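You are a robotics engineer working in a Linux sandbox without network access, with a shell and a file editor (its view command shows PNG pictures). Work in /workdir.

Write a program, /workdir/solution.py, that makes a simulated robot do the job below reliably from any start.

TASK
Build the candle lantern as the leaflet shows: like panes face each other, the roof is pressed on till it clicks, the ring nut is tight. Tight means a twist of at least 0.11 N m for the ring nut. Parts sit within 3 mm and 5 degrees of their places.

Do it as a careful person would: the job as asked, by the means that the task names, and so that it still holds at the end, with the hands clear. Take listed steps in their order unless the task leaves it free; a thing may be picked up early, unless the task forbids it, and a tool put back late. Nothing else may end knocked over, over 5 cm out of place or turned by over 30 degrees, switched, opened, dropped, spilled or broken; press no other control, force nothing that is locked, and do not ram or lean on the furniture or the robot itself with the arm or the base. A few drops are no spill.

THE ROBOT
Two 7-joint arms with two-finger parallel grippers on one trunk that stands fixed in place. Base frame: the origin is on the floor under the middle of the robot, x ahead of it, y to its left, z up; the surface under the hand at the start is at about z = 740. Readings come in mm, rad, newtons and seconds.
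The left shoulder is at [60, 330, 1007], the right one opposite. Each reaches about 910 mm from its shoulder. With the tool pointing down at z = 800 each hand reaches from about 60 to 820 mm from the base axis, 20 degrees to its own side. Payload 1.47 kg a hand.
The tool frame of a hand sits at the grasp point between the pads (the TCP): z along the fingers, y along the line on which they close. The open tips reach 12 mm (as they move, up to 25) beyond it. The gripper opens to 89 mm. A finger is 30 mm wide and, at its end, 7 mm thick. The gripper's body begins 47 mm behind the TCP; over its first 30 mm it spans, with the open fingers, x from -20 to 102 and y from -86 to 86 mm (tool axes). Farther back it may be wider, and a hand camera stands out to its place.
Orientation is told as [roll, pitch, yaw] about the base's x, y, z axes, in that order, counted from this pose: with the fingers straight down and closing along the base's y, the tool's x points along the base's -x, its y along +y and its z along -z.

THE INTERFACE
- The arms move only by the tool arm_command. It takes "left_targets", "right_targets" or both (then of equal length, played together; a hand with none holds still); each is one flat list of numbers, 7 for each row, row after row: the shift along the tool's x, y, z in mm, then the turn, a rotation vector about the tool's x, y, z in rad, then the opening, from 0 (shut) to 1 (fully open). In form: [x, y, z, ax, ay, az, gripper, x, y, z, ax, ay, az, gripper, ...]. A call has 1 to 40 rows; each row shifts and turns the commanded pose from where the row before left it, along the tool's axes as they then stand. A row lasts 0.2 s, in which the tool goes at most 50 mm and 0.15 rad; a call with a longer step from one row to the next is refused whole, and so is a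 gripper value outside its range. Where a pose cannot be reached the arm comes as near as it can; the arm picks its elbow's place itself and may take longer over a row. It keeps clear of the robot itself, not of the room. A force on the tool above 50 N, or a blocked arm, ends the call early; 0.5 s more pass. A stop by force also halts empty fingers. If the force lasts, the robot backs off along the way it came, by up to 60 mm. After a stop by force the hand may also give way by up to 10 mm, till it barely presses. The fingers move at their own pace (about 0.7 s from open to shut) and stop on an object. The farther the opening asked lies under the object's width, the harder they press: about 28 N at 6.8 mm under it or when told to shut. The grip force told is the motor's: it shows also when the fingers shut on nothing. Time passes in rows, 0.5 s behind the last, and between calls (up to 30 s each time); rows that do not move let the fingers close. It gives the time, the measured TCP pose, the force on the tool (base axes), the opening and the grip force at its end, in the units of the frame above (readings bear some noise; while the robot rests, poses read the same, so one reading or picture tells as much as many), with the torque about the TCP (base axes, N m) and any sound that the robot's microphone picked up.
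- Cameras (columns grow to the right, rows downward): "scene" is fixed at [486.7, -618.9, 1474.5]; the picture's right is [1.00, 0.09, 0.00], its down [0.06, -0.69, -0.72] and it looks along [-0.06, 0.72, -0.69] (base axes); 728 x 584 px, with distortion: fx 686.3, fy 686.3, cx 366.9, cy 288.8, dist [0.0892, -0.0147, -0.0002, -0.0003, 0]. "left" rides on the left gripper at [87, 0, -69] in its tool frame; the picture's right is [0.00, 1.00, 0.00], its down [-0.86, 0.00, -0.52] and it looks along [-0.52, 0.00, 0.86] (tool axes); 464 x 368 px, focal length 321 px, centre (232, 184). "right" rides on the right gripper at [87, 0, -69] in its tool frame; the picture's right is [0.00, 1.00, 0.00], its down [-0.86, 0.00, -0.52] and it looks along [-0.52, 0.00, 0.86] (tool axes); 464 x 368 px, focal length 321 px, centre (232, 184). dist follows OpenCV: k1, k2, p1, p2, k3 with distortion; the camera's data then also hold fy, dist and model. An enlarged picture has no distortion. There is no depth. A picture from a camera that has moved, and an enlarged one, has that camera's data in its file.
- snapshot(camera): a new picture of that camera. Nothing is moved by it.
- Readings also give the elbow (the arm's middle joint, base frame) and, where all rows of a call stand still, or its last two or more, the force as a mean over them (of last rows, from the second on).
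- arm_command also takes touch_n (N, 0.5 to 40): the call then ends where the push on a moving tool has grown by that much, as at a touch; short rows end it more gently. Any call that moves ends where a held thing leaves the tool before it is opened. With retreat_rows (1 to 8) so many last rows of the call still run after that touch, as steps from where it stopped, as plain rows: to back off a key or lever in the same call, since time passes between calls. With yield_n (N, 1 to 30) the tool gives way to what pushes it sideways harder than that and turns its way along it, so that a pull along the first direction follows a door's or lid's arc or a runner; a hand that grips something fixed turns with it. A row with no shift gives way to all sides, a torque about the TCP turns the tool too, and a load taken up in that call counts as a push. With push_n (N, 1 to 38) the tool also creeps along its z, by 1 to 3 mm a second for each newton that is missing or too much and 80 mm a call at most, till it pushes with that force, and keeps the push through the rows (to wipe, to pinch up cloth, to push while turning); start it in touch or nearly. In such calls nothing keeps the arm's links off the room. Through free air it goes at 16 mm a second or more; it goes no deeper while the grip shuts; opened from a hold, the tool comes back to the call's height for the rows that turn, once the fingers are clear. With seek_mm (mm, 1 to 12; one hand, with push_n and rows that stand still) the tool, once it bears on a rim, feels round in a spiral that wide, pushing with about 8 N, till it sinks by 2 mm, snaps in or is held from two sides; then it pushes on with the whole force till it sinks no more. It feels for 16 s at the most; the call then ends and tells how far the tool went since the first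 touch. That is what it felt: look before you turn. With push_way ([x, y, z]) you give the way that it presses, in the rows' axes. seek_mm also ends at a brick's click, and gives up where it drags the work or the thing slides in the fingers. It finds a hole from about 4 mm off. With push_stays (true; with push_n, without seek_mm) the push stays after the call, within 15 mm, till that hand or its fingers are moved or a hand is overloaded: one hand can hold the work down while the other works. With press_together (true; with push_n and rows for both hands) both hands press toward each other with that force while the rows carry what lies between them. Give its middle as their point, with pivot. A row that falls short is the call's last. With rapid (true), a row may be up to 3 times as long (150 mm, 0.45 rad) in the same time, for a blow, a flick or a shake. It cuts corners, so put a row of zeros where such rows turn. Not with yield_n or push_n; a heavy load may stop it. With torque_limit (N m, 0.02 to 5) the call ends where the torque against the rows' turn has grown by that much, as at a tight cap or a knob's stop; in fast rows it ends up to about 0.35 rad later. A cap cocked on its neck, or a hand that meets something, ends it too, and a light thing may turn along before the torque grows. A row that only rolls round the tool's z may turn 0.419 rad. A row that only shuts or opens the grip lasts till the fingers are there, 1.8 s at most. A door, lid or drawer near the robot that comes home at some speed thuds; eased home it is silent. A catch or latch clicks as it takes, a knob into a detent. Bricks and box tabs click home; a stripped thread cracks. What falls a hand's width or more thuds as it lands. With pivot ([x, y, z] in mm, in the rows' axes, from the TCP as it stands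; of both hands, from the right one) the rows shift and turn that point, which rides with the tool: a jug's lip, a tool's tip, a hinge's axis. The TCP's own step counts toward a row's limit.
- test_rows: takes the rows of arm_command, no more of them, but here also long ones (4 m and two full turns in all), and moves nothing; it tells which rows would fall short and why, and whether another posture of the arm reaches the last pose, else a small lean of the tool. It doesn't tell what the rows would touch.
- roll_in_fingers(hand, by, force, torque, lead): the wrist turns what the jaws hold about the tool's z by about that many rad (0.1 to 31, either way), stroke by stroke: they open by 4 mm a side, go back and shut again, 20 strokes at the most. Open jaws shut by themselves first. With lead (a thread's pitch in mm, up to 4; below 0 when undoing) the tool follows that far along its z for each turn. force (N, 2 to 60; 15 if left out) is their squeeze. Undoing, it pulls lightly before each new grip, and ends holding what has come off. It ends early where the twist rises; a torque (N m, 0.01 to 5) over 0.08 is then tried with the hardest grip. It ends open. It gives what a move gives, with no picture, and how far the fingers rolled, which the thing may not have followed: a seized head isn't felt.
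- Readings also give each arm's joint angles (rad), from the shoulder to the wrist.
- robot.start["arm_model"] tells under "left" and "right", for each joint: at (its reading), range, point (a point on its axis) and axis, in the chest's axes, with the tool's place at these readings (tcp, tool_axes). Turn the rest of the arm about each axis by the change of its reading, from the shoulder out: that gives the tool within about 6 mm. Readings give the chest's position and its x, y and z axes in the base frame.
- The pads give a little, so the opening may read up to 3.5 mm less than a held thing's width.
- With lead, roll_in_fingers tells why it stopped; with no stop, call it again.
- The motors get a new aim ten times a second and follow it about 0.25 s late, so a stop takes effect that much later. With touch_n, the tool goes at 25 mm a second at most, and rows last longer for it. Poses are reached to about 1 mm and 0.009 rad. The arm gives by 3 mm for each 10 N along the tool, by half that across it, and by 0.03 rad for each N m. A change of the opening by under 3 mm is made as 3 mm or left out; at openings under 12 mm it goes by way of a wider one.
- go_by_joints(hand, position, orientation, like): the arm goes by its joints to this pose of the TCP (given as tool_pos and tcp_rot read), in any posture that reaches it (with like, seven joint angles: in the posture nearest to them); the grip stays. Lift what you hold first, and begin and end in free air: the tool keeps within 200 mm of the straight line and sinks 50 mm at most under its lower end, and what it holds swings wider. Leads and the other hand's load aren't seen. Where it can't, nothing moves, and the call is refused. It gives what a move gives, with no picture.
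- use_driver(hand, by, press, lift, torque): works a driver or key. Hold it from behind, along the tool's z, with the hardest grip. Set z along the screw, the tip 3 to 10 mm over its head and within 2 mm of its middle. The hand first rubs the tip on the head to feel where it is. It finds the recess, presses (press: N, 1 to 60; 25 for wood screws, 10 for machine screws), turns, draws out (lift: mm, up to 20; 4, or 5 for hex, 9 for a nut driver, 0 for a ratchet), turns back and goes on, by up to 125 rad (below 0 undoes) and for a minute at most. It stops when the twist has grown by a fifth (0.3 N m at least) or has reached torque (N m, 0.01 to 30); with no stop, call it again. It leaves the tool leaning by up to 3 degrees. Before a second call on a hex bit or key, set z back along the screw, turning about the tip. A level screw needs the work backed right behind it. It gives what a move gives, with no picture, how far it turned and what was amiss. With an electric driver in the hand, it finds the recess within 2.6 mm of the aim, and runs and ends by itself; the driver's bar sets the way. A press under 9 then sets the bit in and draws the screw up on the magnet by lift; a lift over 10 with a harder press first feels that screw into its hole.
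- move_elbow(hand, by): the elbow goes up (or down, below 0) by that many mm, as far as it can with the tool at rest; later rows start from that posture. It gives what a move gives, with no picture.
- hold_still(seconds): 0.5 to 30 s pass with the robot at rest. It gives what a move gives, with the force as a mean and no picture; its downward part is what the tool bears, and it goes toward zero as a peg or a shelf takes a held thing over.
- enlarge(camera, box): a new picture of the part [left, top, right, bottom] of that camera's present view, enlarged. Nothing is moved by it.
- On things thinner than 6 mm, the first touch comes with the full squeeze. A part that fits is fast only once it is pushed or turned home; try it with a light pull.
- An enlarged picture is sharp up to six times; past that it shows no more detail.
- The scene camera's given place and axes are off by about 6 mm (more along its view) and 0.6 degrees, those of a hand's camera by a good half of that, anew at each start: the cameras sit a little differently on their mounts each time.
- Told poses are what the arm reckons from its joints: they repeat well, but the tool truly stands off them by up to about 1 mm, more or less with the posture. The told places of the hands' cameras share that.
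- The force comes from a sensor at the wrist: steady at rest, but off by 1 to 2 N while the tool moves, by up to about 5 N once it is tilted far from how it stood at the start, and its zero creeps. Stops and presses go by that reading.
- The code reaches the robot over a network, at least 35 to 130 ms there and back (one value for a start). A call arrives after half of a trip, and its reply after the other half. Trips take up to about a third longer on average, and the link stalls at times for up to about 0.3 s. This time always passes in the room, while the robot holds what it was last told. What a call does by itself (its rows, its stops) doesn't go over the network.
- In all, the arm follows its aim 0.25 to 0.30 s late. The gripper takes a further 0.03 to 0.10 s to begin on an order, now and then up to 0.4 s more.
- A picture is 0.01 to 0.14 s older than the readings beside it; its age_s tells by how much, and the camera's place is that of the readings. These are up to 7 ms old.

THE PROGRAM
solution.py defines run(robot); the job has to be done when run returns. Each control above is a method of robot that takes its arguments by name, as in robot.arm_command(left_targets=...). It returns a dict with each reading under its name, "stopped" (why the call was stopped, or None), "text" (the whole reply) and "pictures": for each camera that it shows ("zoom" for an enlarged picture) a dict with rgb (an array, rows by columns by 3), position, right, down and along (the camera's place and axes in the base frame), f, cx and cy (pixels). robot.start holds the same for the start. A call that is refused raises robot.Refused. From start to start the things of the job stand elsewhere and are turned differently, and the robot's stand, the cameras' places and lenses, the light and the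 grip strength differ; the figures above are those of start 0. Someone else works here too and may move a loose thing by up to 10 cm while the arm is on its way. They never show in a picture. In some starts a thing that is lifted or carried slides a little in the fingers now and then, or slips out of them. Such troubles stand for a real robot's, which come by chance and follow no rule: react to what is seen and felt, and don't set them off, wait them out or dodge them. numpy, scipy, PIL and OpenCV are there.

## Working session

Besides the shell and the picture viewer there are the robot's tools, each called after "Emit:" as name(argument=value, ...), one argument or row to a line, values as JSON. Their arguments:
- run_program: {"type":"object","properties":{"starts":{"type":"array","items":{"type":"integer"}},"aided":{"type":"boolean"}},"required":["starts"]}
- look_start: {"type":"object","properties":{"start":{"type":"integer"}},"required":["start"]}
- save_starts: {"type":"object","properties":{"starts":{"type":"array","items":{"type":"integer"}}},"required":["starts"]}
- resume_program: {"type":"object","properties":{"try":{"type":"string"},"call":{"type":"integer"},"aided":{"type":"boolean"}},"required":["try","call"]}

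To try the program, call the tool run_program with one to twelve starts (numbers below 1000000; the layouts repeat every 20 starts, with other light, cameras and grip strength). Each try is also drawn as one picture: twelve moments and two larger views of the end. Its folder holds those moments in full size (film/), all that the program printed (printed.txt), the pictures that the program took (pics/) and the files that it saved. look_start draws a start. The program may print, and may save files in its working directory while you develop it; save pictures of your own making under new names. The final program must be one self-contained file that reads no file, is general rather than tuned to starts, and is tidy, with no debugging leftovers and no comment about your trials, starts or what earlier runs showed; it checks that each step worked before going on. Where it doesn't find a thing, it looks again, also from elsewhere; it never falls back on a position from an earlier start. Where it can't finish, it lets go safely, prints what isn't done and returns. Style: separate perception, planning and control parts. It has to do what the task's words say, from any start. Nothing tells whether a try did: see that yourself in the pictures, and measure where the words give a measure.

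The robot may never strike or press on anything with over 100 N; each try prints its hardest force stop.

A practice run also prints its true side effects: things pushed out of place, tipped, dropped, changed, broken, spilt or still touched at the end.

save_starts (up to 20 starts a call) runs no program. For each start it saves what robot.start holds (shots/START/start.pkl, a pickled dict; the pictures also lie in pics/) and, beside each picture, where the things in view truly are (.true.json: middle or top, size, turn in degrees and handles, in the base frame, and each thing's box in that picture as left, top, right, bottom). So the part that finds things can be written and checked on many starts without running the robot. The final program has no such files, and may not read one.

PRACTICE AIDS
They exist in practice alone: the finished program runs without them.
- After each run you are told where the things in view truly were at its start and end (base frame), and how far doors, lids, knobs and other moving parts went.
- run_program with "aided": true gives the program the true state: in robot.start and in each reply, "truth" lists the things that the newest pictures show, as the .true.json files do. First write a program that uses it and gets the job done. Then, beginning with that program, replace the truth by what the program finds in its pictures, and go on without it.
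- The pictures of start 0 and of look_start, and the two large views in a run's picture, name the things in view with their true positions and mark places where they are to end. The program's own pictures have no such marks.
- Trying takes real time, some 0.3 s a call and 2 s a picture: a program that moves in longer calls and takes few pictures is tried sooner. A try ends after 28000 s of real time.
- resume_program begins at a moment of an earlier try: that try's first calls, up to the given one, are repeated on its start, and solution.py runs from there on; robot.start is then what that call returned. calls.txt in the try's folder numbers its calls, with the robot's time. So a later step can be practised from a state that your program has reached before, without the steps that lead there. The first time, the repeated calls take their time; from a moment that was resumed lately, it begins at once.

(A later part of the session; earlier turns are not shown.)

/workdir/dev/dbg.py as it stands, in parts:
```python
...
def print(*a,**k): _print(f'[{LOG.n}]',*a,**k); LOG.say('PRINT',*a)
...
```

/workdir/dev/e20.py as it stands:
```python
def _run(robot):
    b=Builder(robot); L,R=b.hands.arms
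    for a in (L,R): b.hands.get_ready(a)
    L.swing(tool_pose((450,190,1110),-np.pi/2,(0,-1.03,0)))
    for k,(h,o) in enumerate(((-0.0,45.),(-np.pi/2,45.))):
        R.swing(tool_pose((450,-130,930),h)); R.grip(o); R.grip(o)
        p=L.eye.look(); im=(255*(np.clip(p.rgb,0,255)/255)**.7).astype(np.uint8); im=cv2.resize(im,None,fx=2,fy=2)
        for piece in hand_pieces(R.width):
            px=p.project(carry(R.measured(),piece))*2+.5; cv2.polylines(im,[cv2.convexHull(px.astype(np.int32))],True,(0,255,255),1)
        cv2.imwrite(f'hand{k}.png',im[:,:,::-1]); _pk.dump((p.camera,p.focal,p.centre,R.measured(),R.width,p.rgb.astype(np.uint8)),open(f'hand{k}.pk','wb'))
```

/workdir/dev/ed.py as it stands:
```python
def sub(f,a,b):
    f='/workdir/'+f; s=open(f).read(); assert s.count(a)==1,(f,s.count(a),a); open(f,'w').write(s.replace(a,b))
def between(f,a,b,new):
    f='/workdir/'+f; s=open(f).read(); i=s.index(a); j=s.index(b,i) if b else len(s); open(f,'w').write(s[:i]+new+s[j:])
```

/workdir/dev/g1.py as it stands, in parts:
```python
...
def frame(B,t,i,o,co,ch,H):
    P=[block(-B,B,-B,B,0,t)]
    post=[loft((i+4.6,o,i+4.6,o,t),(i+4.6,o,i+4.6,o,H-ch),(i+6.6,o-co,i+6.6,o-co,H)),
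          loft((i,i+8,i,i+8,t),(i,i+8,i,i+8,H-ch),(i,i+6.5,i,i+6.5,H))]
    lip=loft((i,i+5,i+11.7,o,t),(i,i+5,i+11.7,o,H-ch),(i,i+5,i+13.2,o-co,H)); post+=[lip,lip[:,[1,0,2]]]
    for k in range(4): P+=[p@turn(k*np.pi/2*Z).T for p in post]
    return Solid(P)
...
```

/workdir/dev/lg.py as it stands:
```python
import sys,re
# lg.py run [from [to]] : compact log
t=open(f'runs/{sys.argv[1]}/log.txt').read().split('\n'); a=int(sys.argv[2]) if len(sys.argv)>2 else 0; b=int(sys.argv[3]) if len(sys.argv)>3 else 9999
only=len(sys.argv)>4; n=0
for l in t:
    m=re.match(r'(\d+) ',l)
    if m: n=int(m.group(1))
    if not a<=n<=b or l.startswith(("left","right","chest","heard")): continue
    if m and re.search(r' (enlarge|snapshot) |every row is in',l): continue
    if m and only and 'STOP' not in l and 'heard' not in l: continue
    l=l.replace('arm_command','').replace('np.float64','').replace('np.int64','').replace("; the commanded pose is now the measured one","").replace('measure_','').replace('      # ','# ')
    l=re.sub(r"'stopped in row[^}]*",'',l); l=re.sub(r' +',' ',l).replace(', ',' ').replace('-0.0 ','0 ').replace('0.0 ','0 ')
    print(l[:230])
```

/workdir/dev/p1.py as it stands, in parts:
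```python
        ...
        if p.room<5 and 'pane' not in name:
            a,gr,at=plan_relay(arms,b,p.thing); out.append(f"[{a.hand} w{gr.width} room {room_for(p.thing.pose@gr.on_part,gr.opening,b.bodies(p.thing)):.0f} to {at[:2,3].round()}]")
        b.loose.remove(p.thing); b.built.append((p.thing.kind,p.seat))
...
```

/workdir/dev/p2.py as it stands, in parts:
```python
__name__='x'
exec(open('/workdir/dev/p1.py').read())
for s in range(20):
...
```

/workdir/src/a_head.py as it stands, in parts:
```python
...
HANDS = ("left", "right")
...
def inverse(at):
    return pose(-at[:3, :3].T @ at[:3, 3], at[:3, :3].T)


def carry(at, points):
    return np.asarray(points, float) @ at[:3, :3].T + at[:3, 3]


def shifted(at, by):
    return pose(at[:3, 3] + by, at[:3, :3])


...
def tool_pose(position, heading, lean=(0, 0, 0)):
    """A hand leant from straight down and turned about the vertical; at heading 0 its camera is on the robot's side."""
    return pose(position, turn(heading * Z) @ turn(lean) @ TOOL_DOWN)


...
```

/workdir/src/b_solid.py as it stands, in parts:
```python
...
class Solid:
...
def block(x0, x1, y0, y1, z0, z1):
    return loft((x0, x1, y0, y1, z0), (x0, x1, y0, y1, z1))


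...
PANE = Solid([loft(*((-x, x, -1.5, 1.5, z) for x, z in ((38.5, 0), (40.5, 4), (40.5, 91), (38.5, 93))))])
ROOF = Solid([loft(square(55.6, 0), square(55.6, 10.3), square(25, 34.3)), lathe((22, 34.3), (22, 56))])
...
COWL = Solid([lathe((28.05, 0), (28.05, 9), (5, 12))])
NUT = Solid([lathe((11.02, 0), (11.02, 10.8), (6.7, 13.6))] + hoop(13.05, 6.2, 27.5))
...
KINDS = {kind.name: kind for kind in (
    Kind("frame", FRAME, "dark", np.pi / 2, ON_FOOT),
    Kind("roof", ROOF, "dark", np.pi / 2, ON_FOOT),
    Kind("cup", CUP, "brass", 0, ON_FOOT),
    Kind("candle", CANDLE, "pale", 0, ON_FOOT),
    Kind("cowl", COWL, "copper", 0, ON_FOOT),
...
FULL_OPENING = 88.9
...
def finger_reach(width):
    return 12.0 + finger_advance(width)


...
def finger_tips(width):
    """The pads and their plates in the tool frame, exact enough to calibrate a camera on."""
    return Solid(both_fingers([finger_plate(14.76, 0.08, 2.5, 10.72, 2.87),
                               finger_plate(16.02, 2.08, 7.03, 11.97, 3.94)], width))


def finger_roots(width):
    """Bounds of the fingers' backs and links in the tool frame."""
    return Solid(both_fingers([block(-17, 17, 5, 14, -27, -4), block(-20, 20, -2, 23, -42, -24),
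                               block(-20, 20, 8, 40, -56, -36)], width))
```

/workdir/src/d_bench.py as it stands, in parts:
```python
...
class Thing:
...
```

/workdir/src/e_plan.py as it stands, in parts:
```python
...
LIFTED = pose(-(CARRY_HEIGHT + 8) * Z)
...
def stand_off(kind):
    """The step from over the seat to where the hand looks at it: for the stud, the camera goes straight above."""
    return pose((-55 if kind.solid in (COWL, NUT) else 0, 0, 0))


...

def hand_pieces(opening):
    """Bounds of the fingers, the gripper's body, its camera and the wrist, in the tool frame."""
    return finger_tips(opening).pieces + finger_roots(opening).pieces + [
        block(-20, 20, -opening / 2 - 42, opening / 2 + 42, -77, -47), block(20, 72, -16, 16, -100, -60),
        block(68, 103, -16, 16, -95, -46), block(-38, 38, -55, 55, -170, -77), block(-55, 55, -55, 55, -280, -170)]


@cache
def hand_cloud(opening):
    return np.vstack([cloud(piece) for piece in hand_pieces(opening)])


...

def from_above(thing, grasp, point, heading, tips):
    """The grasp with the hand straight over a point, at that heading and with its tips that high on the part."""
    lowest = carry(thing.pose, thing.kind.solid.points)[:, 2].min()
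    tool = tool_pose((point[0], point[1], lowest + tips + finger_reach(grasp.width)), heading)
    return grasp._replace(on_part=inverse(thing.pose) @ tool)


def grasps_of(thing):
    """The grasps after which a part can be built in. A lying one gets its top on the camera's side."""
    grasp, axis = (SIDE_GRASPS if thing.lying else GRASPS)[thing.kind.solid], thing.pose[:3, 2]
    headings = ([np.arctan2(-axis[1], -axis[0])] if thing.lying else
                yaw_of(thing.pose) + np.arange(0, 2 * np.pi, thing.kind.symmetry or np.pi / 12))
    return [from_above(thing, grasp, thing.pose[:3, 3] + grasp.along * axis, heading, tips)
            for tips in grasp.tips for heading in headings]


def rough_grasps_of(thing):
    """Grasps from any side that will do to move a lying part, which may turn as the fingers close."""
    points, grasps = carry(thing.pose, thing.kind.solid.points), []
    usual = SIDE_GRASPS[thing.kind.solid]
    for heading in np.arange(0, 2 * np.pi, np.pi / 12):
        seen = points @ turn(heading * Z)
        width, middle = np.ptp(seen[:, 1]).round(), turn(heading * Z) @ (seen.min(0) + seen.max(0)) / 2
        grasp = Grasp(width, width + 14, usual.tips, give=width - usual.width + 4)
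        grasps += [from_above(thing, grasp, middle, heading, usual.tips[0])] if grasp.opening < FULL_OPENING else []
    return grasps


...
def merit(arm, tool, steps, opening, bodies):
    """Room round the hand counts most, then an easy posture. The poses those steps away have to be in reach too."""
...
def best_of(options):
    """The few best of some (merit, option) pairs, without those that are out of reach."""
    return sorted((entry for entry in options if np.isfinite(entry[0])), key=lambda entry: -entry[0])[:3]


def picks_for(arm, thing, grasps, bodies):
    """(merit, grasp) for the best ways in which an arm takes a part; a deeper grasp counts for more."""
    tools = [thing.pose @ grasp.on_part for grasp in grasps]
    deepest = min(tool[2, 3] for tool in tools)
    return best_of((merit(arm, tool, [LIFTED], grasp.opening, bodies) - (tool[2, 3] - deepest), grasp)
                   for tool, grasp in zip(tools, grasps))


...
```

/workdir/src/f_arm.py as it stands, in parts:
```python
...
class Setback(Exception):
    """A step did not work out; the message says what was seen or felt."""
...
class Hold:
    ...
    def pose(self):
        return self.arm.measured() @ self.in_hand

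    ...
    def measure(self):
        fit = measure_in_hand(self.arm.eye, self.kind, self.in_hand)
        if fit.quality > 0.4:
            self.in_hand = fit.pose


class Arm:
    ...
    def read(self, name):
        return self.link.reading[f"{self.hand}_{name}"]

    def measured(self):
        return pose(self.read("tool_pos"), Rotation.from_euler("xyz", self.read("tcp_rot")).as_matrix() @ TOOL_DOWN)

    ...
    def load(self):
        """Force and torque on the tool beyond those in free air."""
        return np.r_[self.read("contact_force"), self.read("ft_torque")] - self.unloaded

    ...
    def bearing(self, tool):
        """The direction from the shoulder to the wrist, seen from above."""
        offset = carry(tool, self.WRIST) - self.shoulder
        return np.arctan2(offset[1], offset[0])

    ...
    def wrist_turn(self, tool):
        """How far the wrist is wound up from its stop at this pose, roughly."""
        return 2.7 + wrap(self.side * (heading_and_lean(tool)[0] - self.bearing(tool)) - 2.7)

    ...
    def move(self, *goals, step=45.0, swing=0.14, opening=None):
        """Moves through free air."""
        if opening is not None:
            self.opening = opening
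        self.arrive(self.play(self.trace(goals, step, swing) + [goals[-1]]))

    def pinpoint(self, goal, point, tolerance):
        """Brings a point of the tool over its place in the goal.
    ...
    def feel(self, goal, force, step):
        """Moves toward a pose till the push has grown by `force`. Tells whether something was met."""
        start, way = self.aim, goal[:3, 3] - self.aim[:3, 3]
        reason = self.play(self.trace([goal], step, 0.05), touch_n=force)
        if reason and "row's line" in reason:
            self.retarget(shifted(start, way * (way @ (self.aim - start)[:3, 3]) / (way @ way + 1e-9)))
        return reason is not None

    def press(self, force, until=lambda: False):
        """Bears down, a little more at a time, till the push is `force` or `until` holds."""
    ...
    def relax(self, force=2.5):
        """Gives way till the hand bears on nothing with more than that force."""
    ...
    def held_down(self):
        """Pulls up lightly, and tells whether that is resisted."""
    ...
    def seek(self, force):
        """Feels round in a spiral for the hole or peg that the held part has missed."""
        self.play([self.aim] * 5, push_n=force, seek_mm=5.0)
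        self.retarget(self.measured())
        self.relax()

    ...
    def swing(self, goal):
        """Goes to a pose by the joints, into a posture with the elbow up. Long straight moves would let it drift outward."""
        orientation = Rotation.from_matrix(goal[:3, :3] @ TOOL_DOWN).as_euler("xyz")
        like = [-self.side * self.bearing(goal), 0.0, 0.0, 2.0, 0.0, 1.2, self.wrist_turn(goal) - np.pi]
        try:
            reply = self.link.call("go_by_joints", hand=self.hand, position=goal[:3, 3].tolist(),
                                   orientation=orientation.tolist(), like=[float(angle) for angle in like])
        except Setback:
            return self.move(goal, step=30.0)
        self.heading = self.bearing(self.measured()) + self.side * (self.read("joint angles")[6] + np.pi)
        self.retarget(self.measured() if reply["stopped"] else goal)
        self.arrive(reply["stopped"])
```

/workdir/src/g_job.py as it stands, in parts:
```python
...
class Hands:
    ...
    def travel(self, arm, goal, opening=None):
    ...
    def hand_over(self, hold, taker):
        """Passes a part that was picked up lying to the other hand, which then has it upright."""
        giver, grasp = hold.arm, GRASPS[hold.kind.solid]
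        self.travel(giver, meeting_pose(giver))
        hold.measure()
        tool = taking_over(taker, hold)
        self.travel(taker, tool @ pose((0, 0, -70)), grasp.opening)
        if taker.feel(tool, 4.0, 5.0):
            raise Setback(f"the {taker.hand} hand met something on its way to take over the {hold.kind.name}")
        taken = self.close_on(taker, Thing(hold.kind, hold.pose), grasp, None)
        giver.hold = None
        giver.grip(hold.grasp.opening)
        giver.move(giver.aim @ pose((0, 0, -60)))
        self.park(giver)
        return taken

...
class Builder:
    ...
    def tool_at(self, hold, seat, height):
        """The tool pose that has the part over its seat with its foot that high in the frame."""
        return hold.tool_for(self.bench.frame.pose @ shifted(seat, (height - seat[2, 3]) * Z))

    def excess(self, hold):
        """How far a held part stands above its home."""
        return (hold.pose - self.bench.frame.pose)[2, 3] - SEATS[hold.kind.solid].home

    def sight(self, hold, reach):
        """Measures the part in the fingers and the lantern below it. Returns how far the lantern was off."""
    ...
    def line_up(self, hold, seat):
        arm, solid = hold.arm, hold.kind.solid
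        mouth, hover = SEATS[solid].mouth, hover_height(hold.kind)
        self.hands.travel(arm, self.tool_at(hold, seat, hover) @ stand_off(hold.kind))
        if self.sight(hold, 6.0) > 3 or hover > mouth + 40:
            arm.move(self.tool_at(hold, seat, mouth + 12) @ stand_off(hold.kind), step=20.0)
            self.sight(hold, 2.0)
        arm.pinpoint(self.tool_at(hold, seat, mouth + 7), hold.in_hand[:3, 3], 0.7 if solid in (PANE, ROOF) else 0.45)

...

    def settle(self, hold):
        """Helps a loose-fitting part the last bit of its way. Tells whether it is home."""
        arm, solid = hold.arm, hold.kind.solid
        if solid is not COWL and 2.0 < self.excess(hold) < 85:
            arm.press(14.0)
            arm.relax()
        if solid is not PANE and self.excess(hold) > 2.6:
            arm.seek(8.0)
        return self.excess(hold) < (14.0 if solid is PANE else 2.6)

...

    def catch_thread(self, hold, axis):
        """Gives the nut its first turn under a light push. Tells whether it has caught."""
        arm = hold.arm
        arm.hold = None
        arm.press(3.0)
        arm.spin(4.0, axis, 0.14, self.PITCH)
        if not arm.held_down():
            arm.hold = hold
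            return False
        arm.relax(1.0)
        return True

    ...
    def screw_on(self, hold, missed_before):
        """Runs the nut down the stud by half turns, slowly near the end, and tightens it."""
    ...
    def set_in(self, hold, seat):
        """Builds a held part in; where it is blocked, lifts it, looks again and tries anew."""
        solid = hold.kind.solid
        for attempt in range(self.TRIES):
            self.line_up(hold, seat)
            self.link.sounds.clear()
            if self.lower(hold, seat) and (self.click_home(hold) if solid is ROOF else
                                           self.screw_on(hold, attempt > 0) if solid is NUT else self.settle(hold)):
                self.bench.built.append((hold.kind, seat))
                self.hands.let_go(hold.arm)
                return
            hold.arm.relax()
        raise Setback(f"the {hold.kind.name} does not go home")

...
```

View /workdir/view/hand.jpg

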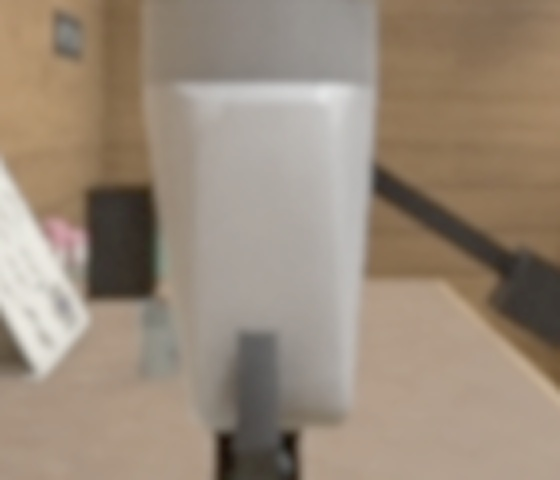

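```bash
cd /workdir && ls runs/023_start19/state* && cat > dev/res.py <<'EOF'
def resumed(robot,statefile,upto=None):
    """Builder in the state of an earlier run"""
    st=_pk.load(open(statefile,'rb'))
    robot.start['pictures']={h:dict(a['lens']) for h,a in zip(HANDS,st['arms'])}
    robot.start.setdefault('arm_model',{h:{'point':[[60,330*s,0]]} for h,s in zip(HANDS,(1,-1))})
    robot.start.setdefault('chest position',[0,0,1007])
    b=Builder(robot); B=b.bench
    if st['frame'] is not None: B.frame=Thing(KINDS['frame'],st['frame'])
    if st['rack'] is not None: B.rack=Thing(KINDS['rack'],st['rack'])
    if st['leaflet']: B.leaflet=(Solid(st['leaflet'][0]),st['leaflet'][1])
    B.loose=[Thing(KINDS[n],p) for n,p in st['loose']]; B.built=[(KINDS[n],p) for n,p in st['built']]; B.table=st['table']
    for a,s in zip(b.hands.arms,st['arms']):
        a.eye.mount,a.eye.tint=s['mount'],s['tint']; a.opening=a.width
        a.heading=a.bearing(a.aim)+a.side*a.wrist_turn(a.aim)
    return b
EOF
cat > dev/e21.py <<'EOF'
exec(open('/workdir/dev/res.py').read())
def _run(robot):
    b=resumed(robot,'/workdir/runs/023_start19/state0197.pk'); L,R=b.hands.arms; F=b.bench.frame.pose
    out=-F[:3,1] if F[1,1]>0 else F[:3,1]
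    if abs(out[1])<.7: out=-F[:3,0] if F[1,0]>0 else F[:3,0]
    away=np.arctan2(-out[1],-out[0])
    for name,h,ds in (('back',away,(26,34,42,48,54,60)),('side',away-np.pi/2,(50,58,66,72))):
        for d in ds:
            p=F[:3,3]+out*(55.6+d); top=tool_pose((p[0],p[1],850),h)
            if d==ds[0]: b.hands.travel(R,top,38.)
            else: R.move(top)
            hit=R.feel(shifted(top,-84*Z),3.0,5.0)
            print(name,d,hit,'behind',round(850.3-R.measured()[2,3],1),R.load().round(2))
            R.move(top)
EOF
cat mk.sh; ./mk.sh dev/e21.py
```

```text
runs/023_start19/state0025.pk
runs/023_start19/state0046.pk
runs/023_start19/state0069.pk
runs/023_start19/state0089.pk
runs/023_start19/state0109.pk
runs/023_start19/state0128.pk
runs/023_start19/state0149.pk
runs/023_start19/state0175.pk
runs/023_start19/state0197.pk
runs/023_start19/state0226.pk
runs/023_start19/state0254.pk
runs/023_start19/state0282.pk
#!/bin/bash
# mk.sh [extra dev files]: development build;  mk.sh final: the program alone
cd /workdir
if [ "$1" = final ]; then cat src/*.py > solution.py; else cat src/*.py dev/dbg.py "$@" > solution.py; fi
python3 -m py_compile solution.py && wc -l solution.py
1761 solution.py
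```

Emit:
resume_program(
  try="023_start19",
  call=199,
  aided=true,
)

```text
start 19: the program ran to its end; ended at 348 s after 33 calls; force stops 0; side effects: none; picture: runs/027_start19/film.png
truly, at the start (base frame, mm): lantern frame middle [437.0, -159.0, 794.0], turned 177.0 degrees; votive cup middle [415.0, 339.0, 754.0], turned -48.0 degrees; votive candle middle [237.0, 16.0, 767.0], turned -1.0 degrees; orange glass pane middle [424.0, 238.0, 792.0], turned 0.0 degrees; green glass pane middle [424.0, 134.0, 792.0], turned 0.0 degrees; orange glass pane middle [424.0, 186.0, 792.0], turned 0.0 degrees; green glass pane middle [424.0, 82.0, 792.0], turned 0.0 degrees; copper cowl middle [415.0, -8.0, 746.0], turned -158.0 degrees; lantern roof middle [300.0, -317.0, 778.0], turned 89.0 degrees; ring nut middle [330.0, -166.0, 748.0], turned -109.0 degrees; leaflet middle [703.0, 46.0, 873.0], turned -85.0 degrees
truly, at the end (base frame, mm): lantern frame middle [436.0, -158.0, 794.0], turned 177.0 degrees; votive cup middle [437.0, -158.0, 760.0], turned -97.0 degrees; orange glass pane middle [439.0, -112.0, 798.0], turned -3.0 degrees; green glass pane middle [482.0, -160.0, 798.0], turned -93.0 degrees; orange glass pane middle [434.0, -205.0, 798.0], turned -3.0 degrees; green glass pane middle [390.0, -156.0, 798.0], turned -93.0 degrees; copper cowl middle [437.0, -158.0, 902.0], turned 165.0 degrees; lantern roof middle [436.0, -158.0, 878.0], turned 177.0 degrees; ring nut middle [330.0, -166.0, 748.0], turned -109.0 degrees; leaflet middle [703.0, 46.0, 873.0], turned -85.0 degrees
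[3] back 26 True behind 26.1 [ 0.1  -0.3   1.2   0.07  0.   -0.01]
[6] back 34 True behind 64.6 [ 0.2  -0.2   0.2   0.02  0.04  0.  ]
[9] back 42 True behind 70.2 [-0.6  -0.5   0.4   0.08 -0.08  0.01]
[12] back 48 True behind 75.3 [-1.2  -1.3   1.3   0.22 -0.14  0.03]
[15] back 54 True behind 79.2 [0.  0.  0.3 0.  0.  0. ]
[18] back 60 False behind 85.0 [-0.1  -0.1   0.3   0.02 -0.02  0.01]
[23] side 50 True behind 30.4 [-1.6  -1.4   2.2   0.22 -0.06  0.11]
[26] side 58 True behind 36.3 [-1.8  -1.9   2.9   0.29 -0.07  0.13]
[29] side 66 True behind 42.3 [ 0.1  -0.4   0.    0.04  0.01  0.  ]
[32] side 72 False behind 84.3 [-0.3   0.1  -0.1  -0.03 -0.04  0.  ]
```

```bash
cd /workdir && sed -i 's/((-0.0,45.),(-np.pi\/2,45.))/((np.pi\/2+0.0,10.),)/' dev/e20.py && sed -i 's/L.swing(tool_pose((450,190,1110),-np.pi\/2,(0,-1.03,0)))/L.swing(tool_pose((450,190,1110),-np.pi\/2,(0,-1.03,0)))/' dev/e20.py && grep -n enumerate dev/e20.py && ./mk.sh dev/e20.py
```

```text
5:    for k,(h,o) in enumerate(((np.pi/2+0.0,10.),)):
1757 solution.py
```

Emit:
run_program(
  starts=[0],
  aided=true,
)

```text
start 0: the program ran to its end; ended at 25 s after 17 calls; force stops 0; side effects: none; picture: runs/028_start0/film.png
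truly, at the start (base frame, mm): lantern frame middle [506.0, 11.0, 794.0], turned 123.0 degrees; votive cup middle [387.0, 96.0, 754.0], turned -173.0 degrees; votive candle middle [357.0, 21.0, 767.0], turned 155.0 degrees; orange glass pane middle [474.0, 288.0, 792.0], turned 0.0 degrees; green glass pane middle [474.0, 184.0, 792.0], turned 0.0 degrees; orange glass pane middle [474.0, 236.0, 792.0], turned 0.0 degrees; green glass pane middle [474.0, 132.0, 792.0], turned 0.0 degrees; copper cowl middle [334.0, -99.0, 746.0], turned 159.0 degrees; lantern roof middle [455.0, -146.0, 778.0], turned 173.0 degrees; ring nut middle [303.0, -190.0, 748.0], turned -139.0 degrees; leaflet middle [771.0, -38.0, 873.0], turned -73.0 degrees
truly, at the end (base frame, mm): lantern frame middle [506.0, 11.0, 794.0], turned 123.0 degrees; votive cup middle [387.0, 96.0, 754.0], turned -173.0 degrees; votive candle middle [357.0, 21.0, 767.0], turned 155.0 degrees; orange glass pane middle [474.0, 288.0, 792.0], turned 0.0 degrees; green glass pane middle [474.0, 184.0, 792.0], turned 0.0 degrees; orange glass pane middle [474.0, 236.0, 792.0], turned 0.0 degrees; green glass pane middle [474.0, 132.0, 792.0], turned 0.0 degrees; copper cowl middle [334.0, -99.0, 746.0], turned 159.0 degrees; lantern roof middle [455.0, -146.0, 778.0], turned 173.0 degrees; ring nut middle [303.0, -190.0, 748.0], turned -139.0 degrees; leaflet middle [771.0, -38.0, 873.0], turned -73.0 degrees
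```

```bash
cd /workdir && python3 - <<'EOF'
import cv2,numpy as np,glob
f=sorted(glob.glob('runs/*/hand0.png'))[-1]; print(f)
cv2.imwrite('view/hand.jpg',cv2.imread(f)[:560,270:670][::-1,::-1])
EOF
```

```text
runs/028_start0/hand0.png
```

View /workdir/view/hand.jpg

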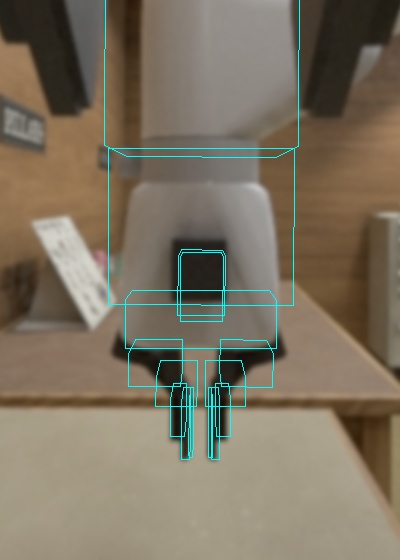

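```bash
cd /workdir && cat > /tmp/e2.py <<'EOF'
exec(open('/workdir/dev/ed.py').read())
f='src/e_plan.py'
between(f,'def hand_pieces','@cache\ndef hand_cloud','''def hand_pieces(opening):
    """Bounds of the fingers, the knuckles, the body, the camera on its strut, the box on the back and the wrist."""
    knuckle = 55 + 0.36 * opening
    return finger_tips(opening).pieces + finger_roots(opening).pieces + [
        block(-20, 20, -knuckle, knuckle, -77, -42), block(-34, 36, -55, 55, -170, -77),
        block(74, 108, -17, 17, -96, -60), block(30, 80, -8, 8, -125, -80), block(-56, -30, -17, 17, -117, -80),
        block(-55, 55, -55, 55, -280, -170)]


''')
between(f,'def from_above','def grasps_of','''def from_above(thing, grasp, point, heading, tips, lean=0.0):
    """The grasp over a point, at that heading, with the tips that high on the part and the hand leant toward its camera."""
    height = carry(thing.pose, thing.kind.solid.points)[:, 2].min() + tips + 13 * np.sin(lean)
    tool = tool_pose((point[0], point[1], height), heading, -lean * Y) @ pose((-20 * lean, 0, -finger_reach(grasp.width)))
    return grasp._replace(on_part=inverse(thing.pose) @ tool)


''')
sub(f,'''        grasps += [from_above(thing, grasp, middle, heading, usual.tips[0])] if grasp.opening < FULL_OPENING else []
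    return grasps''','''        grasps += [from_above(thing, grasp, middle, heading, usual.tips[0], lean) for lean in (0.0, 0.17, 0.34)]
    return [grasp for grasp in grasps if grasp.opening < FULL_OPENING]''')
sub(f,'''(merit, grasp) for the best ways in which an arm takes a part; a deeper grasp counts for more."""''','''(merit, grasp) for the best ways in which an arm takes a part; a deep and straight grasp counts for more."""''')
sub(f,'''    return best_of((merit(arm, tool, [LIFTED], grasp.opening, bodies) - (tool[2, 3] - deepest), grasp)
''','''    return best_of((merit(arm, tool, [LIFTED], grasp.opening, bodies) - (tool[2, 3] - deepest) - 35 * abs(tool[2, 0]), grasp)
''')
sub('dev/p1.py','w{gr.width} room','w{gr.width} lean {(p.thing.pose@gr.on_part)[2,0]:.2f} room')
EOF
python3 /tmp/e2.py && ./mk.sh && time python3 dev/p1.py
```

```text
1749 solution.py
cup room in frame 6.3
candle room in frame 6.4
orange pane room in frame 12.9
roof room in frame 30.4
0 l2>1:9/43 l1>1:25/47 l0>1:8/30 l3>1:36/60 l0>3:8/60 l0>3:16/52 l2>1:37/60 r1>2:28/60 r1>5:60/60
1 l0>1:14/60 r1>2:25/60 l0>1:8/60 r1>3:8/60 r1>2:8/60 r1>2:36/60 r2>2:44/60 r1>2:41/60 r1>5:27/60
2 l4>2:14/51 l1>2:60/59 l3>2:8/60 l3>2:8/60 l0>3:8/60 l0>0:36/60 r1>1:60/60 l1>2:14/60 r5>5:27/60
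3 l3>2:14/54 r1>1:54/37 l0>2:8/60 l0>2:8/60 l0>0:8/18 r1>1:6/60 r2>1:37/60 r1>2:55/60 r0>5:60/60
4 r1>1:33/23 l1>2:59/43 l0>2:8/41 l3>2:36/60 l0>0:8/60 l0>3:14/41^ r1>1:60/60 r1>1:60/60 l2>1:0/60 [left w45.0 lean -0.33 room 30 to [315.  41.]]
5 l1>1:41/40 l3>1:30/40 l3>0:8/38 l3>1:8/60 l0>2:8/60 l0>2:29/60 r1>1:38/60 r1>1:28/60 r1>5:60/60
6 l1>1:13/36 l2>1:14/38 l0>2:8/60 l0>2:8/60 l1>1:8/41 l0>1:36/60 r2>1:50/60 r1>1:60/60 l6>1:60/60
7 l1>2:26/32 l1>2:52/41 l3>2:8/38 l3>2:8/60 l3>0:8/60 l0>3:4/41^ l1>2:55/60 l1>2:17/60 r4>5:60/60
8 l0>0:24/43 l1>0:23/55 l3>2:8/60 l3>2:8/60 l0>0:8/48 l3>1:36/60 r1>1:37/60 l1>2:50/60 r0>5:33/60
9 l5>2:11/23 l0>2:18/41 l3>2:8/44 l3>2:8/42 l3>1:8/60 l0>0:3/41^ l1>0:58/60 l1>2:50/60 r2>5:60/60
10 r1>1:37/48 r3>1:25/53 l0>1:8/52 l0>1:8/60 r1>2:8/60 r1>2:36/60 r2>1:60/60 r5>2:6/60 r3>5:60/60
11 l1>1:14/22 l2>1:13/24 l0>1:8/60 l0>1:8/14 l0>2:8/60 l1>2:15/58^ r2>1:60/60 r1>2:28/60 l4>1:60/60
12 l3>2:26/22 l1>2:55/39 l3>2:8/41 l3>2:8/45 l3>0:8/60 l0>0:3/41^ RELAY l1>2:44/60 r1>5:60/60
13 l1>1:60/25 l1>1:60/27 l0>2:8/60 l0>2:8/59 l0>1:8/60 l0>1:15/41^ r2>0:60/60 r1>2:22/60 r5>5:60/60
14 l1>1:20/54 l2>1:22/60 l3>1:8/45 l3>1:8/59 l0>2:8/60 l0>2:36/60 r1>1:60/60 l1>1:7/60 l4>1:0/60 [left w45.0 lean -0.00 room 15 to [339. -97.]]
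15 l1>2:37/40 l0>2:7/43 l3>2:8/51 l3>2:8/60 l0>0:8/57 l0>0:9/41^ l2>2:38/60 l1>2:60/60 l2>1:60/60
16 r1>0:51/20 l1>1:9/22 l0>3:8/60 l0>2:8/50 l1>1:8/40 l0>1:36/60 r1>2:48/60 r1>2:32/60 l2>1:60/60
17 l0>1:17/31 l1>1:31/34 l3>1:8/60 l3>1:8/17 l0>3:8/60 l0>3:15/41^ r1>2:60/60 r1>2:60/60 l2>1:0/60 [left w45.0 lean -0.33 room 21 to [350.  19.]]
18 l1>1:31/60 l0>1:27/60 l0>1:8/60 l3>1:36/60 l0>3:8/60 l0>2:36/60 r0>1:60/60 l2>1:15/60 r1>5:0/60 [left w41.0 lean -0.00 room 10 to [299.  57.]]
19 l1>1:26/60 r1>0:60/60 l0>1:8/60 r1>0:8/60 r1>2:8/36 r1>2:36/60 r2>0:60/60 r2>2:27/60 l1>1:0/60 [right w32.0 lean -0.33 room 23 to [279.   9.]]
real	0m7.267s
user	0m7.386s
sys	0m0.064s
```

```bash
cd /workdir && python3 dev/lg.py 023_start16 30 38; python3 dev/lg.py 023_start16 50 94 x; echo; python3 dev/lg.py 023_start12 156 160; python3 dev/lg.py 023_start13 145 149; grep -h -E "ELBOW|REFUSED" runs/023*/log.txt | grep -v ' arm_command' | sed -E 's/ F\[.* q/ q/; s/go_by_joints//' | cut -c1-170
```

```text
30 32.0 Rx2 [405.2 -160.8 853.1] [-0.002 0.002 -0.789] F[0.1 0.4 0.4] T[-0.06 0.01 0.01] w57.7/0 q[0.5 0 0 -1.9]
# fit thing brass q1.00 n174 d[ 0.21 -0.05 -0.31] r[-0. 0. -0.] at[ 405.32 -161.9 739.69] yaw-0.0
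32 33.3 Rx2 [405.2 -162.4 823.0] [0 0.002 -0.789] F[0 0 0.5] T[-0.01 0.01 0.01] w57.7/0.1 q[0.5 0 0 -1.9]
33 36.0 {'touch_n': 5.0} Rx10 [405.4 -162.1 772.5] [-0.002 0.002 -0.789] F[-0.1 0.2 0.3] T[-0.03 -0.02 0.0] w57.7/0 q[0.5 0 0 -1.9]
34 37.9 Rx2 [405.5 -162.1 772.8] [0 0.002 -0.789] F[0 0.1 0.1] T[-0.01 0 0.0] w40.3/27.4 q[0.5 0 0 -1.9]
35 39.5 Rx6 [404.8 -161.7 886.2] [0.005 0 -0.787] F[0 0.1 0.0] T[-0.02 -0.01 0.0] w31.3/0 q[0.5 0 0 -1.9] STOP stopped in row 5 (right hand): the held thing left the tool
# PRINT Looking again as the part slipped out of the fingers.
36 40.5 Lx2 [339.8 459.9 1019.9] [-0.003 0.251 0.695] F[-0.4 0.3 0.3] T[-0.04 -0.06 0.01] w88.7/0.2 q[-0.1 -0.3 0 -2.8]
37 41.6 Rx2 [404.9 -161.6 886.2] [0.003 0 -0.787] F[0.1 0.4 0.1] T[-0.05 0.02 0.0] w31.3/0.1 q[0.5 0 0 -1.9]
38 42.9 Rx2 [404.9 -161.6 886.2] [0.003 0 -0.787] F[-0.1 0.2 0.0] T[-0.03 -0.01 0.0] w46.4/0 q[0.5 0 0 -1.9]
# fit lantern_in_place dark q0.90 n277 d[ 0.73 1.67 -0.95] r[ 0. 0. -0.31] at[551.71 -11.54 739.05] yaw19.7
# SURVEY [551. -13. 794.] True True [('cup' 382 -193 754) ('candle' 393 139 767) ('roof' 558 -229 768) ('cowl' 357 50 746) ('nut' 311 -261 748) ('green pane' 473 83 792) ('green pane' 473 135 792) ('orange pane' 473 187 792) ('ora
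# ===== cup cpu 5
# PLAN cup right>right wound 1.2/0.2 room 29/24
# fit thing brass q0.99 n174 d[ 0.01 -0.08 -0.12] r[-0. 0. -0.] at[ 383.21 -193.47 739.88] yaw-0.0
# fit in_hand brass q1.00 n115 d[-0.19 0. 0.1 ] r[0. 0.02 0. ] at[550.46 -13.8 872.48] yaw20.0
# HELD cup est d[-0.2 0. 0.1] r[0. 0. 0.] | true d[-0.7 -0.4 -0.4] tilt 0 yaw -19
# fit lantern dark q0.81 n276 d[ 0.39 0.85 -0.63] r[-0. 0. -0.46] at[551.37 -12.37 739.37] yaw19.5
# fit in_hand brass q0.93 n115 d[ 0.09 0.01 -0.19] r[-0. 0.23 0. ] at[550.89 -12.69 763.68] yaw19.6
# HELD cup est d[-0. 0. -0.1] r[-0. 0.3 0. ] | true d[-0.9 -0.7 0.6] tilt 0 yaw -19
# fit lantern dark q0.95 n245 d[ 0.88 0.21 -0.06] r[-0. 0. 0.03] at[552.25 -12.15 739.31] yaw19.6
76 93.0 {'touch_n': 4.0} Rx13 [548.9 -12.5 790.6] [0.007 0.003 0.349] F[0.1 0.9 0.5] T[-0.01 -0.05 0.0] w39.7/22.9 q[0.3 0.3 -0.3 -2.8] STOP stopped in row 3 (right hand): touch
# STEP lower cup True excess 11.7 xy [-3.5 1. ] load [ 1.1 0.9 -4.2 0.16 -0.14 0.01]
# STEP seek
# STEP settle cup False excess 4.6 xy load [ 0.8 -1.5 1.6 0.03 -0.11 -0.01]
# fit in_hand brass q0.27 n112 d[1.53 0.02 0.84] r[-0. 1.4 -0. ] at[549.02 -11.68 867.25] yaw19.6
# fit in_hand brass q0.17 n113 d[ 1.11 0.05 -0.72] r[-0. 0.51 -0. ] at[552.07 -10.57 868.85] yaw19.6
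# fit in_hand brass q0.27 n112 d[1.53 0.02 0.84] r[-0. 1.4 -0. ] at[549.02 -11.68 867.25] yaw19.6
# fit in_hand brass q1.00 n117 d[ 2.13 -0. 7.22] r[-0. -2.38 -0. ] at[548.34 -11.95 860.88] yaw19.6
# fit in_hand brass q0.24 n114 d[ 2.89 0.03 -2.38] r[-0. 2.29 0. ] at[549.24 -11.6 865.47] yaw19.6
# fit in_hand brass q1.00 n118 d[2.65 0.01 2.36] r[-0. 0.11 0. ] at[548.67 -11.83 860.71] yaw19.6
# fit in_hand brass q1.00 n117 d[ 2.29 -0. 2.22] r[ 0. -2.29 -0. ] at[548.32 -11.96 860.88] yaw19.6
# fit in_hand brass q1.00 n119 d[ 2.66 0.01 -2.54] r[-0. 2.8 -0. ] at[548.92 -11.73 860.63] yaw19.6
# fit in_hand brass q1.00 n118 d[ 2.59 0.01 -2.64] r[-0. 0.18 -0. ] at[548.66 -11.83 860.71] yaw19.6
# fit in_hand brass q1.00 n117 d[ 2.4 -0.01 -2.78] r[ 0. -2.13 -0. ] at[548.3 -11.97 860.88] yaw19.6
# HELD cup est d[2.7 0. 7.1] r[-0. 1.9 0. ] | true d[ 2.5 -0.3 7. ] tilt 0 yaw -12
# fit lantern dark q0.26 n259 d[-4.3 -1.24 -0.03] r[ 0. 0. -1.62] at[547.95 -13.39 739.28] yaw17.9
# PRINT Looking again as the lantern is not seen where it was.

156 210.4 Lx2 [403.3 310.3 842.7] [0.004 0 1.047] F[-0.3 0.2 0.0] T[-0.04 -0.03 0.01] w52.5/0 q[0.6 -0.5 -0.2 -1.9]
157 213.1 {'touch_n': 5.0} Lx10 [403.1 309.6 792.8] [0.002 0 1.047] F[-0.4 -0.2 0.1] T[0.02 -0.05 0.01] w52.5/0.2 q[0.6 -0.5 -0.1 -2.0]
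158 215.0 Lx2 [403.0 309.6 793.0] [0.002 0 1.047] F[-0.4 0 0.1] T[0 -0.05 0.01] w33.5/22.2 q[0.6 -0.5 -0.1 -2.0]
159 216.7 Lx6 [403.0 309.9 925.1] [0 0 1.047] F[-0.1 -0.2 -0.4] T[0.03 -0.02 0.0] w24.5/0 q[0.5 -0.4 -0.2 -1.9] STOP stopped in row 6 (left hand): the held thing left the tool
# PRINT Looking again as the part slipped out of the fingers.
160 217.7 Lx2 [403.1 309.8 925.1] [0.002 0 1.047] F[0 -0.1 -0.4] T[0.01 0 0.0] w24.5/0 q[0.5 -0.4 -0.2 -1.9]
145 189.0 Lx2 [523.5 133.2 874.3] [0 -0.001 0.0] F[0.7 -0.6 0.1] T[0.08 0.12 -0.01] w15.9/0.1 q[0.2 0.2 -0.1 -2.7]
146 191.6 {'touch_n': 5.0} Lx10 [523.7 132.9 824.0] [0 0 0.0] F[0.7 -0.4 0.3] T[0.06 0.11 0.0] w15.9/0 q[0.2 0.2 -0.1 -2.7]
147 192.8 Lx2 [523.7 132.9 824.0] [0 0 0.0] F[0.5 -0.2 0.5] T[0.09 0.09 0.01] w2.8/25.4 q[0.2 0.2 -0.1 -2.7]
148 194.3 Lx6 [523.3 133.3 924.8] [0 0 0.0] F[0.4 -0.5 -0.3] T[0.09 0.07 -0.01] w0.0/22.0 q[0.2 0.2 0 -2.7] STOP stopped in row 5 (left hand): the held thing left the tool
# PRINT Looking again as the part slipped out of the fingers.
149 195.3 Lx2 [523.7 133.3 924.8] [0 0 0.0] F[0.5 -0.2 0.0] T[0.03 0.09 0.0] w0.0/22.6 q[0.2 0.2 0 -2.7]
```

```bash
cd /workdir && python3 dev/lg.py 023_start16 68 90 | grep -v "# fit"; grep -E "^(76|77|78|79|80|81) " runs/023_start16/calls.txt | cut -c1-300
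```

```text
# HELD cup est d[-0. 0. -0.1] r[-0. 0.3 0. ] | true d[-0.9 -0.7 0.6] tilt 0 yaw -19
70 85.5 Rx2 [552.8 -11.9 791.2] [0.002 -0.001 0.34] F[0.1 0.4 0.4] T[-0.07 0 0.0] w39.7/19.9 q[0.3 0.3 -0.3 -2.7]
71 86.7 Rx3 [552.9 -12.5 791.6] [0 -0.003 0.34] F[1.3 0.1 -0.1] T[0 0 0.0] w39.7/22.9 q[0.3 0.3 -0.3 -2.7]
72 88.0 Rx3 [550.7 -10.9 791.4] [0.002 0.002 0.342] F[-2.1 1.0 1.1] T[0 0.06 0.0] w39.7/22.6 q[0.3 0.3 -0.3 -2.7]
73 89.2 Rx3 [555.3 -15.4 793.2] [-0.007 -0.011 0.339] F[-1.5 -2.6 3.4] T[0 -0.02 0.01] w39.7/22.7 q[0.3 0.3 -0.3 -2.7]
74 90.5 Rx3 [552.7 -9.9 791.3] [0 -0.014 0.34] F[2.6 -0.4 3.7] T[-0.07 -0.08 0.0] w39.7/22.6 q[0.3 0.3 -0.3 -2.7]
75 91.8 Rx3 [548.6 -12.0 790.7] [0.005 0.005 0.347] F[-1.0 0 4.7] T[-0.17 0.09 -0.01] w39.7/23.0 q[0.3 0.3 -0.3 -2.7]
76 93.0 {'touch_n': 4.0} Rx13 [548.9 -12.5 790.6] [0.007 0.003 0.349] F[0.1 0.9 0.5] T[-0.01 -0.05 0.0] w39.7/22.9 q[0.3 0.3 -0.3 -2.8] STOP stopped in row 3 (right hand): touch
# STEP lower cup True excess 11.7 xy [-3.5 1. ] load [ 1.1 0.9 -4.2 0.16 -0.14 0.01]
77 94.3 Rx3 [548.7 -12.4 790.6] [0.005 0.002 0.349] F[0.6 0.3 4.7] T[-0.11 -0.01 0.01] w39.7/22.8 q[0.3 0.3 -0.3 -2.7]
78 95.6 Rx3 [548.8 -12.2 790.4] [0.005 0 0.349] F[-1.8 -1.4 9.6] T[-0.17 0 0.01] w39.7/22.5 q[0.3 0.3 -0.3 -2.7]
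79 96.9 Rx3 [549.3 -11.8 790.0] [0.005 0 0.349] F[-4.4 -3.7 14.8] T[-0.08 0.05 0.0] w39.7/23.3 q[0.3 0.3 -0.3 -2.7]
80 98.1 Rx3 [549.6 -11.6 789.1] [0.005 0 0.349] F[-4.6 -3.7 15.8] T[-0.11 0.06 -0.01] w39.7/22.9 q[0.3 0.3 -0.3 -2.7]
81 99.2 Rx2 [549.9 -11.4 788.3] [0.005 0 0.349] F[-5.1 -4.1 16.8] T[-0.12 0.09 -0.01] w39.7/23.1 q[0.3 0.3 -0.3 -2.7]
82 100.3 Rx2 [550 -11.4 788.0] [0.007 -0.002 0.349] F[-4.6 -3.2 17.1] T[-0.11 0.09 -0.02] w39.7/23.3 q[0.3 0.3 -0.3 -2.7]
83 101.3 Rx2 [550.6 -11.3 786.3] [0.007 -0.004 0.349] F[-3.5 -2.5 15.8] T[0 0.04 0.01] w39.7/23.6 q[0.3 0.3 -0.3 -2.7]
84 102.4 Rx2 [550.6 -11.2 786.3] [0.007 -0.004 0.349] F[-3.6 -3.4 17.1] T[-0.11 0.08 0.01] w39.7/22.8 q[0.3 0.3 -0.3 -2.7]
85 103.5 Rx2 [550.6 -11.2 786.2] [0.005 -0.004 0.349] F[-4.6 -4.1 19.0] T[-0.14 0.08 0.01] w39.7/23.2 q[0.3 0.3 -0.3 -2.7]
86 104.7 Rx3 [550.2 -11.4 786.3] [0.005 -0.005 0.349] F[1.8 1.4 7.9] T[-0.09 -0.09 0.02] w39.7/22.8 q[0.3 0.3 -0.3 -2.7]
87 105.8 Rx2 [549.8 -11.7 786.0] [0.005 -0.004 0.349] F[0.9 0.9 5.6] T[-0.03 -0.13 0.01] w39.7/22.9 q[0.3 0.3 -0.3 -2.7]
88 122.7 {'push_n': 8.0 'seek_mm': 5.0} Rx5 [543.7 -8.7 783.5] [0 0 0.341] F[0.1 -3.3 6.0] T[-0.03 -0.03 0.03] w39.7/22.6 q[0.3 0.4 -0.3 -2.7] {'the right tool went since the first touch': [-5.8 3.1 -2.5]}
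89 123.8 Rx2 [543.8 -8.4 783.5] [0.002 0 0.341] F[-0.2 -1.5 6.3] T[-0.14 -0.02 -0.02] w39.7/22.5 q[0.3 0.4 -0.3 -2.7]
# STEP seek
# STEP settle cup False excess 4.6 xy load [ 0.8 -1.5 1.6 0.03 -0.11 -0.01]
90 126.1 Rx8 [551.3 -10.9 901.2] [0 -0.002 0.342] F[-0.4 -0.5 0.1] T[0.07 -0.05 0.0] w39.7/22.7 q[0.2 0.4 -0.2 -2.8]
76 93.0 s arm_command
77 94.3 s arm_command
78 95.6 s arm_command
79 96.9 s arm_command
80 98.1 s arm_command
81 99.2 s arm_command
```

```bash
cd /workdir && for r in runs/023*; do echo -n "${r#runs/023_}: "; grep -E "STEP (lower|seek)" $r/log.txt | sed -E 's/.*STEP seek/SEEK/; s/.*lower (orange |green )?([a-z]+) (True|False) excess ([-0-9.]+) xy \[ *([-0-9.]+) +([-0-9.]+) *\].*/\2\3 \4(\5,\6)/; s/True//' | tr '\n' ' '; echo; done; grep -h "HELD" runs/023*/log.txt | awk -F'true d' '{split($2,a,"]"); gsub(/\[/,"",a[1]); n=split(a[1],v," "); z=v[3]; if ($0 ~ /roof/) z+=10; if (z>2.5||z<-2.5||v[1]>2||v[1]<-2) print}' | cut -c8-150
```

```text
start0: cup 0.3(-0.2,0.3) candle 0.6(-0.7,-0.1) pane 0.3(0.3,-0.7) pane 0.3(-0.2,-0.7) pane 2.0(-0.8,-0.7) pane -0.3(-0.7,-0.) roof 2.1(0.5,-0.8) cowl 0.5(-0.4,0.8) nut 6.4(-0.1,-0.1) 
start12: cup 0.6(-0.,-0.2) candle 0.1(-0.3,-0.5) pane -2.3(0.1,-0.7) pane 0.3(-0.,-0.4) pane 0.7(0.3,-0.5) pane 1.1(0.4,-0.1) roof 2.1(-0.3,-0.9) cowl 0.5(-0.7,-0.3) nut 6.2(0.,0.3) 
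start13: cup -1.0(0.5,-0.3) candle -0.0(0.7,-0.2) pane 0.8(-0.5,-0.3) pane 0.3(-0.2,-0.6) pane -0.2(0.4,-0.5) pane -0.1(0.8,-0.2) roof 1.5(0.3,0.3) cowl 0.7(0.1,0.4) nut 6.9(-0.4,0.2) 
start16: cup 11.7(-3.5,1.) SEEK cup 0.8(-0.1,0.3) candle 0.5(0.3,0.1) pane 3.3(-0.3,0.4) pane 0.8(-0.5,0.1) pane 1.1(-0.1,-0.7) pane 1.5(0.6,-0.9) roof 2.6(-0.1,0.2) cowl 1.4(-0.7,-0.4) nut 7.7(-0.2,-0.) 
start17: cup 0.5(-0.3,0.2) candle 0.5(0.1,-0.) pane 1.3(0.5,0.1) pane 4.5(0.2,-0.3) pane 5.1(-1.1,0.) pane 2.4(-0.2,-0.4) roof 3.2(-0.2,0.4) cowl 1.9(-0.3,0.5) 
start19: cup 1.9(0.,-0.1) candle 0.1(0.8,0.1) pane 0.7(0.5,0.3) pane 0.2(0.2,-0.) pane 0.5(-0.4,0.1) pane 0.3(-0.3,0.2) roof 2.0(0.1,-0.1) cowl 0.9(0.1,0.5) 
start4: cup 0.6(-0.2,-0.1) candle 0.9(0.2,-0.2) pane 0.5(-0.5,-0.5) pane -0.2(0.2,-0.3) pane 1.1(0.4,-0.4) pane 0.3(-0.9,-0.2) roof 2.3(0.7,-0.4) cowl 0.9(0.,0.4) nut 7.1(1.7,-0.2) 
start6: cup -1.3(0.2,-0.2) candle 0.2(0.5,0.1) pane 1.1(-0.3,-0.1) pane 0.5(-0.3,-0.5) pane -3.2(0.7,-0.2) pane 0.2(0.5,0.1) roof 1.3(0.3,0.3) cowl 0.2(0.4,-0.6) nut 5.8(0.6,-0.2) 
 HELD nut est d[-0.4  0.   3.4] r[-0.  -0.5  0. ] | true d[-0.2 -0.3  3.3] tilt 0 yaw -0
 HELD nut est d[-0.5  0.   3.9] r[-0.  -0.9  0. ] | true d[-0.2  0.4  3.1] tilt 0 yaw -0
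 HELD green pane est d[0. 0. 5.] r[0. 0. 0.] | true d[-0.6  0.3  5. ] tilt 0 yaw 0
 HELD candle est d[-0.5  0.   4. ] r[-0.   1.1  0. ] | true d[-1.   0.8  4.1] tilt 0 yaw 11
 HELD cup est d[2.7 0.  7.1] r[-0.   1.9  0. ] | true d[ 2.5 -0.3  7. ] tilt 0 yaw -12
 HELD orange pane est d[0. 0. 0.] r[0. 0. 0.] | true d[0.6 0.8 2.7] tilt 0 yaw 0
 HELD roof est d[-0.1 -0.   2.3] r[ 0.  -0.1 -4. ] | true d[ 0.9 -0.6 -6.9] tilt 0 yaw 4
 HELD green pane est d[0. 0. 4.] r[0. 0. 0.] | true d[-0.9  0.8  4.3] tilt 0 yaw -0
```

```bash
cd /workdir && cat > /tmp/e3.py <<'EOF'
exec(open('/workdir/dev/ed.py').read())
f='src/g_job.py'
sub(f,'''        if self.sight(hold, 6.0) > 3 or hover > mouth + 40:
            arm.move(self.tool_at(hold, seat, mouth + 12) @ stand_off(hold.kind), step=20.0)
            self.sight(hold, 2.0)
        arm.pinpoint(self.tool_at(hold, seat, mouth + 7),''','''        if self.sight(hold, 6.0) > 3 or hover > mouth + 40:
            arm.move(self.tool_at(hold, seat, mouth + 18) @ stand_off(hold.kind), step=20.0)
            self.sight(hold, 2.0)
        arm.pinpoint(self.tool_at(hold, seat, mouth + 13),''')
between(f,'    def settle(','    def catch_thread','''    def settle(self, hold, missed_before):
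        """Tells whether a loose-fitting part is home; one that missed before is helped the last bit of its way."""
        arm, solid = hold.arm, hold.kind.solid
        if missed_before and solid is not COWL and 2.0 < self.excess(hold) < 85:
            arm.press(14.0)
            arm.relax()
        if missed_before and solid is not PANE and self.excess(hold) > 2.6:
            arm.seek(6.0)
        return self.excess(hold) < (14.0 if solid is PANE else 2.6)

    def click_home(self, hold, missed_before):
        """Presses the roof on till it is heard to snap, or at least holds against a pull."""
        def clicked():
            return any(word in sound for sound in self.link.sounds for word in ("snap", "click"))

        if self.excess(hold) > 6:
            return False
        hold.arm.press(43.0, until=clicked)
        hold.arm.press(15.0)
        hold.arm.relax()
        return clicked() or (self.excess(hold) < 1.5 and hold.arm.held_down())

''')
sub(f,'''                    hold.measure()
                    print(f"The ring nut is tightened to {twist:.2f} N m.", self.excess(hold), stroke)
                    return True''','''                    hold.measure()
                    if self.excess(hold) > 4 and stroke < 7:
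                        raise Setback("the nut has jammed before it is down on the cowl")
                    print(f"The ring nut is tightened to {twist:.2f} N m.")
                    return True''')
sub(f,'''        solid = hold.kind.solid
        for attempt in range(self.TRIES):''','''        finish = {ROOF: self.click_home, NUT: self.screw_on}.get(hold.kind.solid, self.settle)
        for attempt in range(self.TRIES):''')
sub(f,'''and (self.click_home(hold) if solid is ROOF else
                                           self.screw_on(hold, attempt > 0) if solid is NUT else self.settle(hold)):''','''and finish(hold, attempt > 0):''')
EOF
python3 /tmp/e3.py && ./mk.sh
```

```text
1752 solution.py
```

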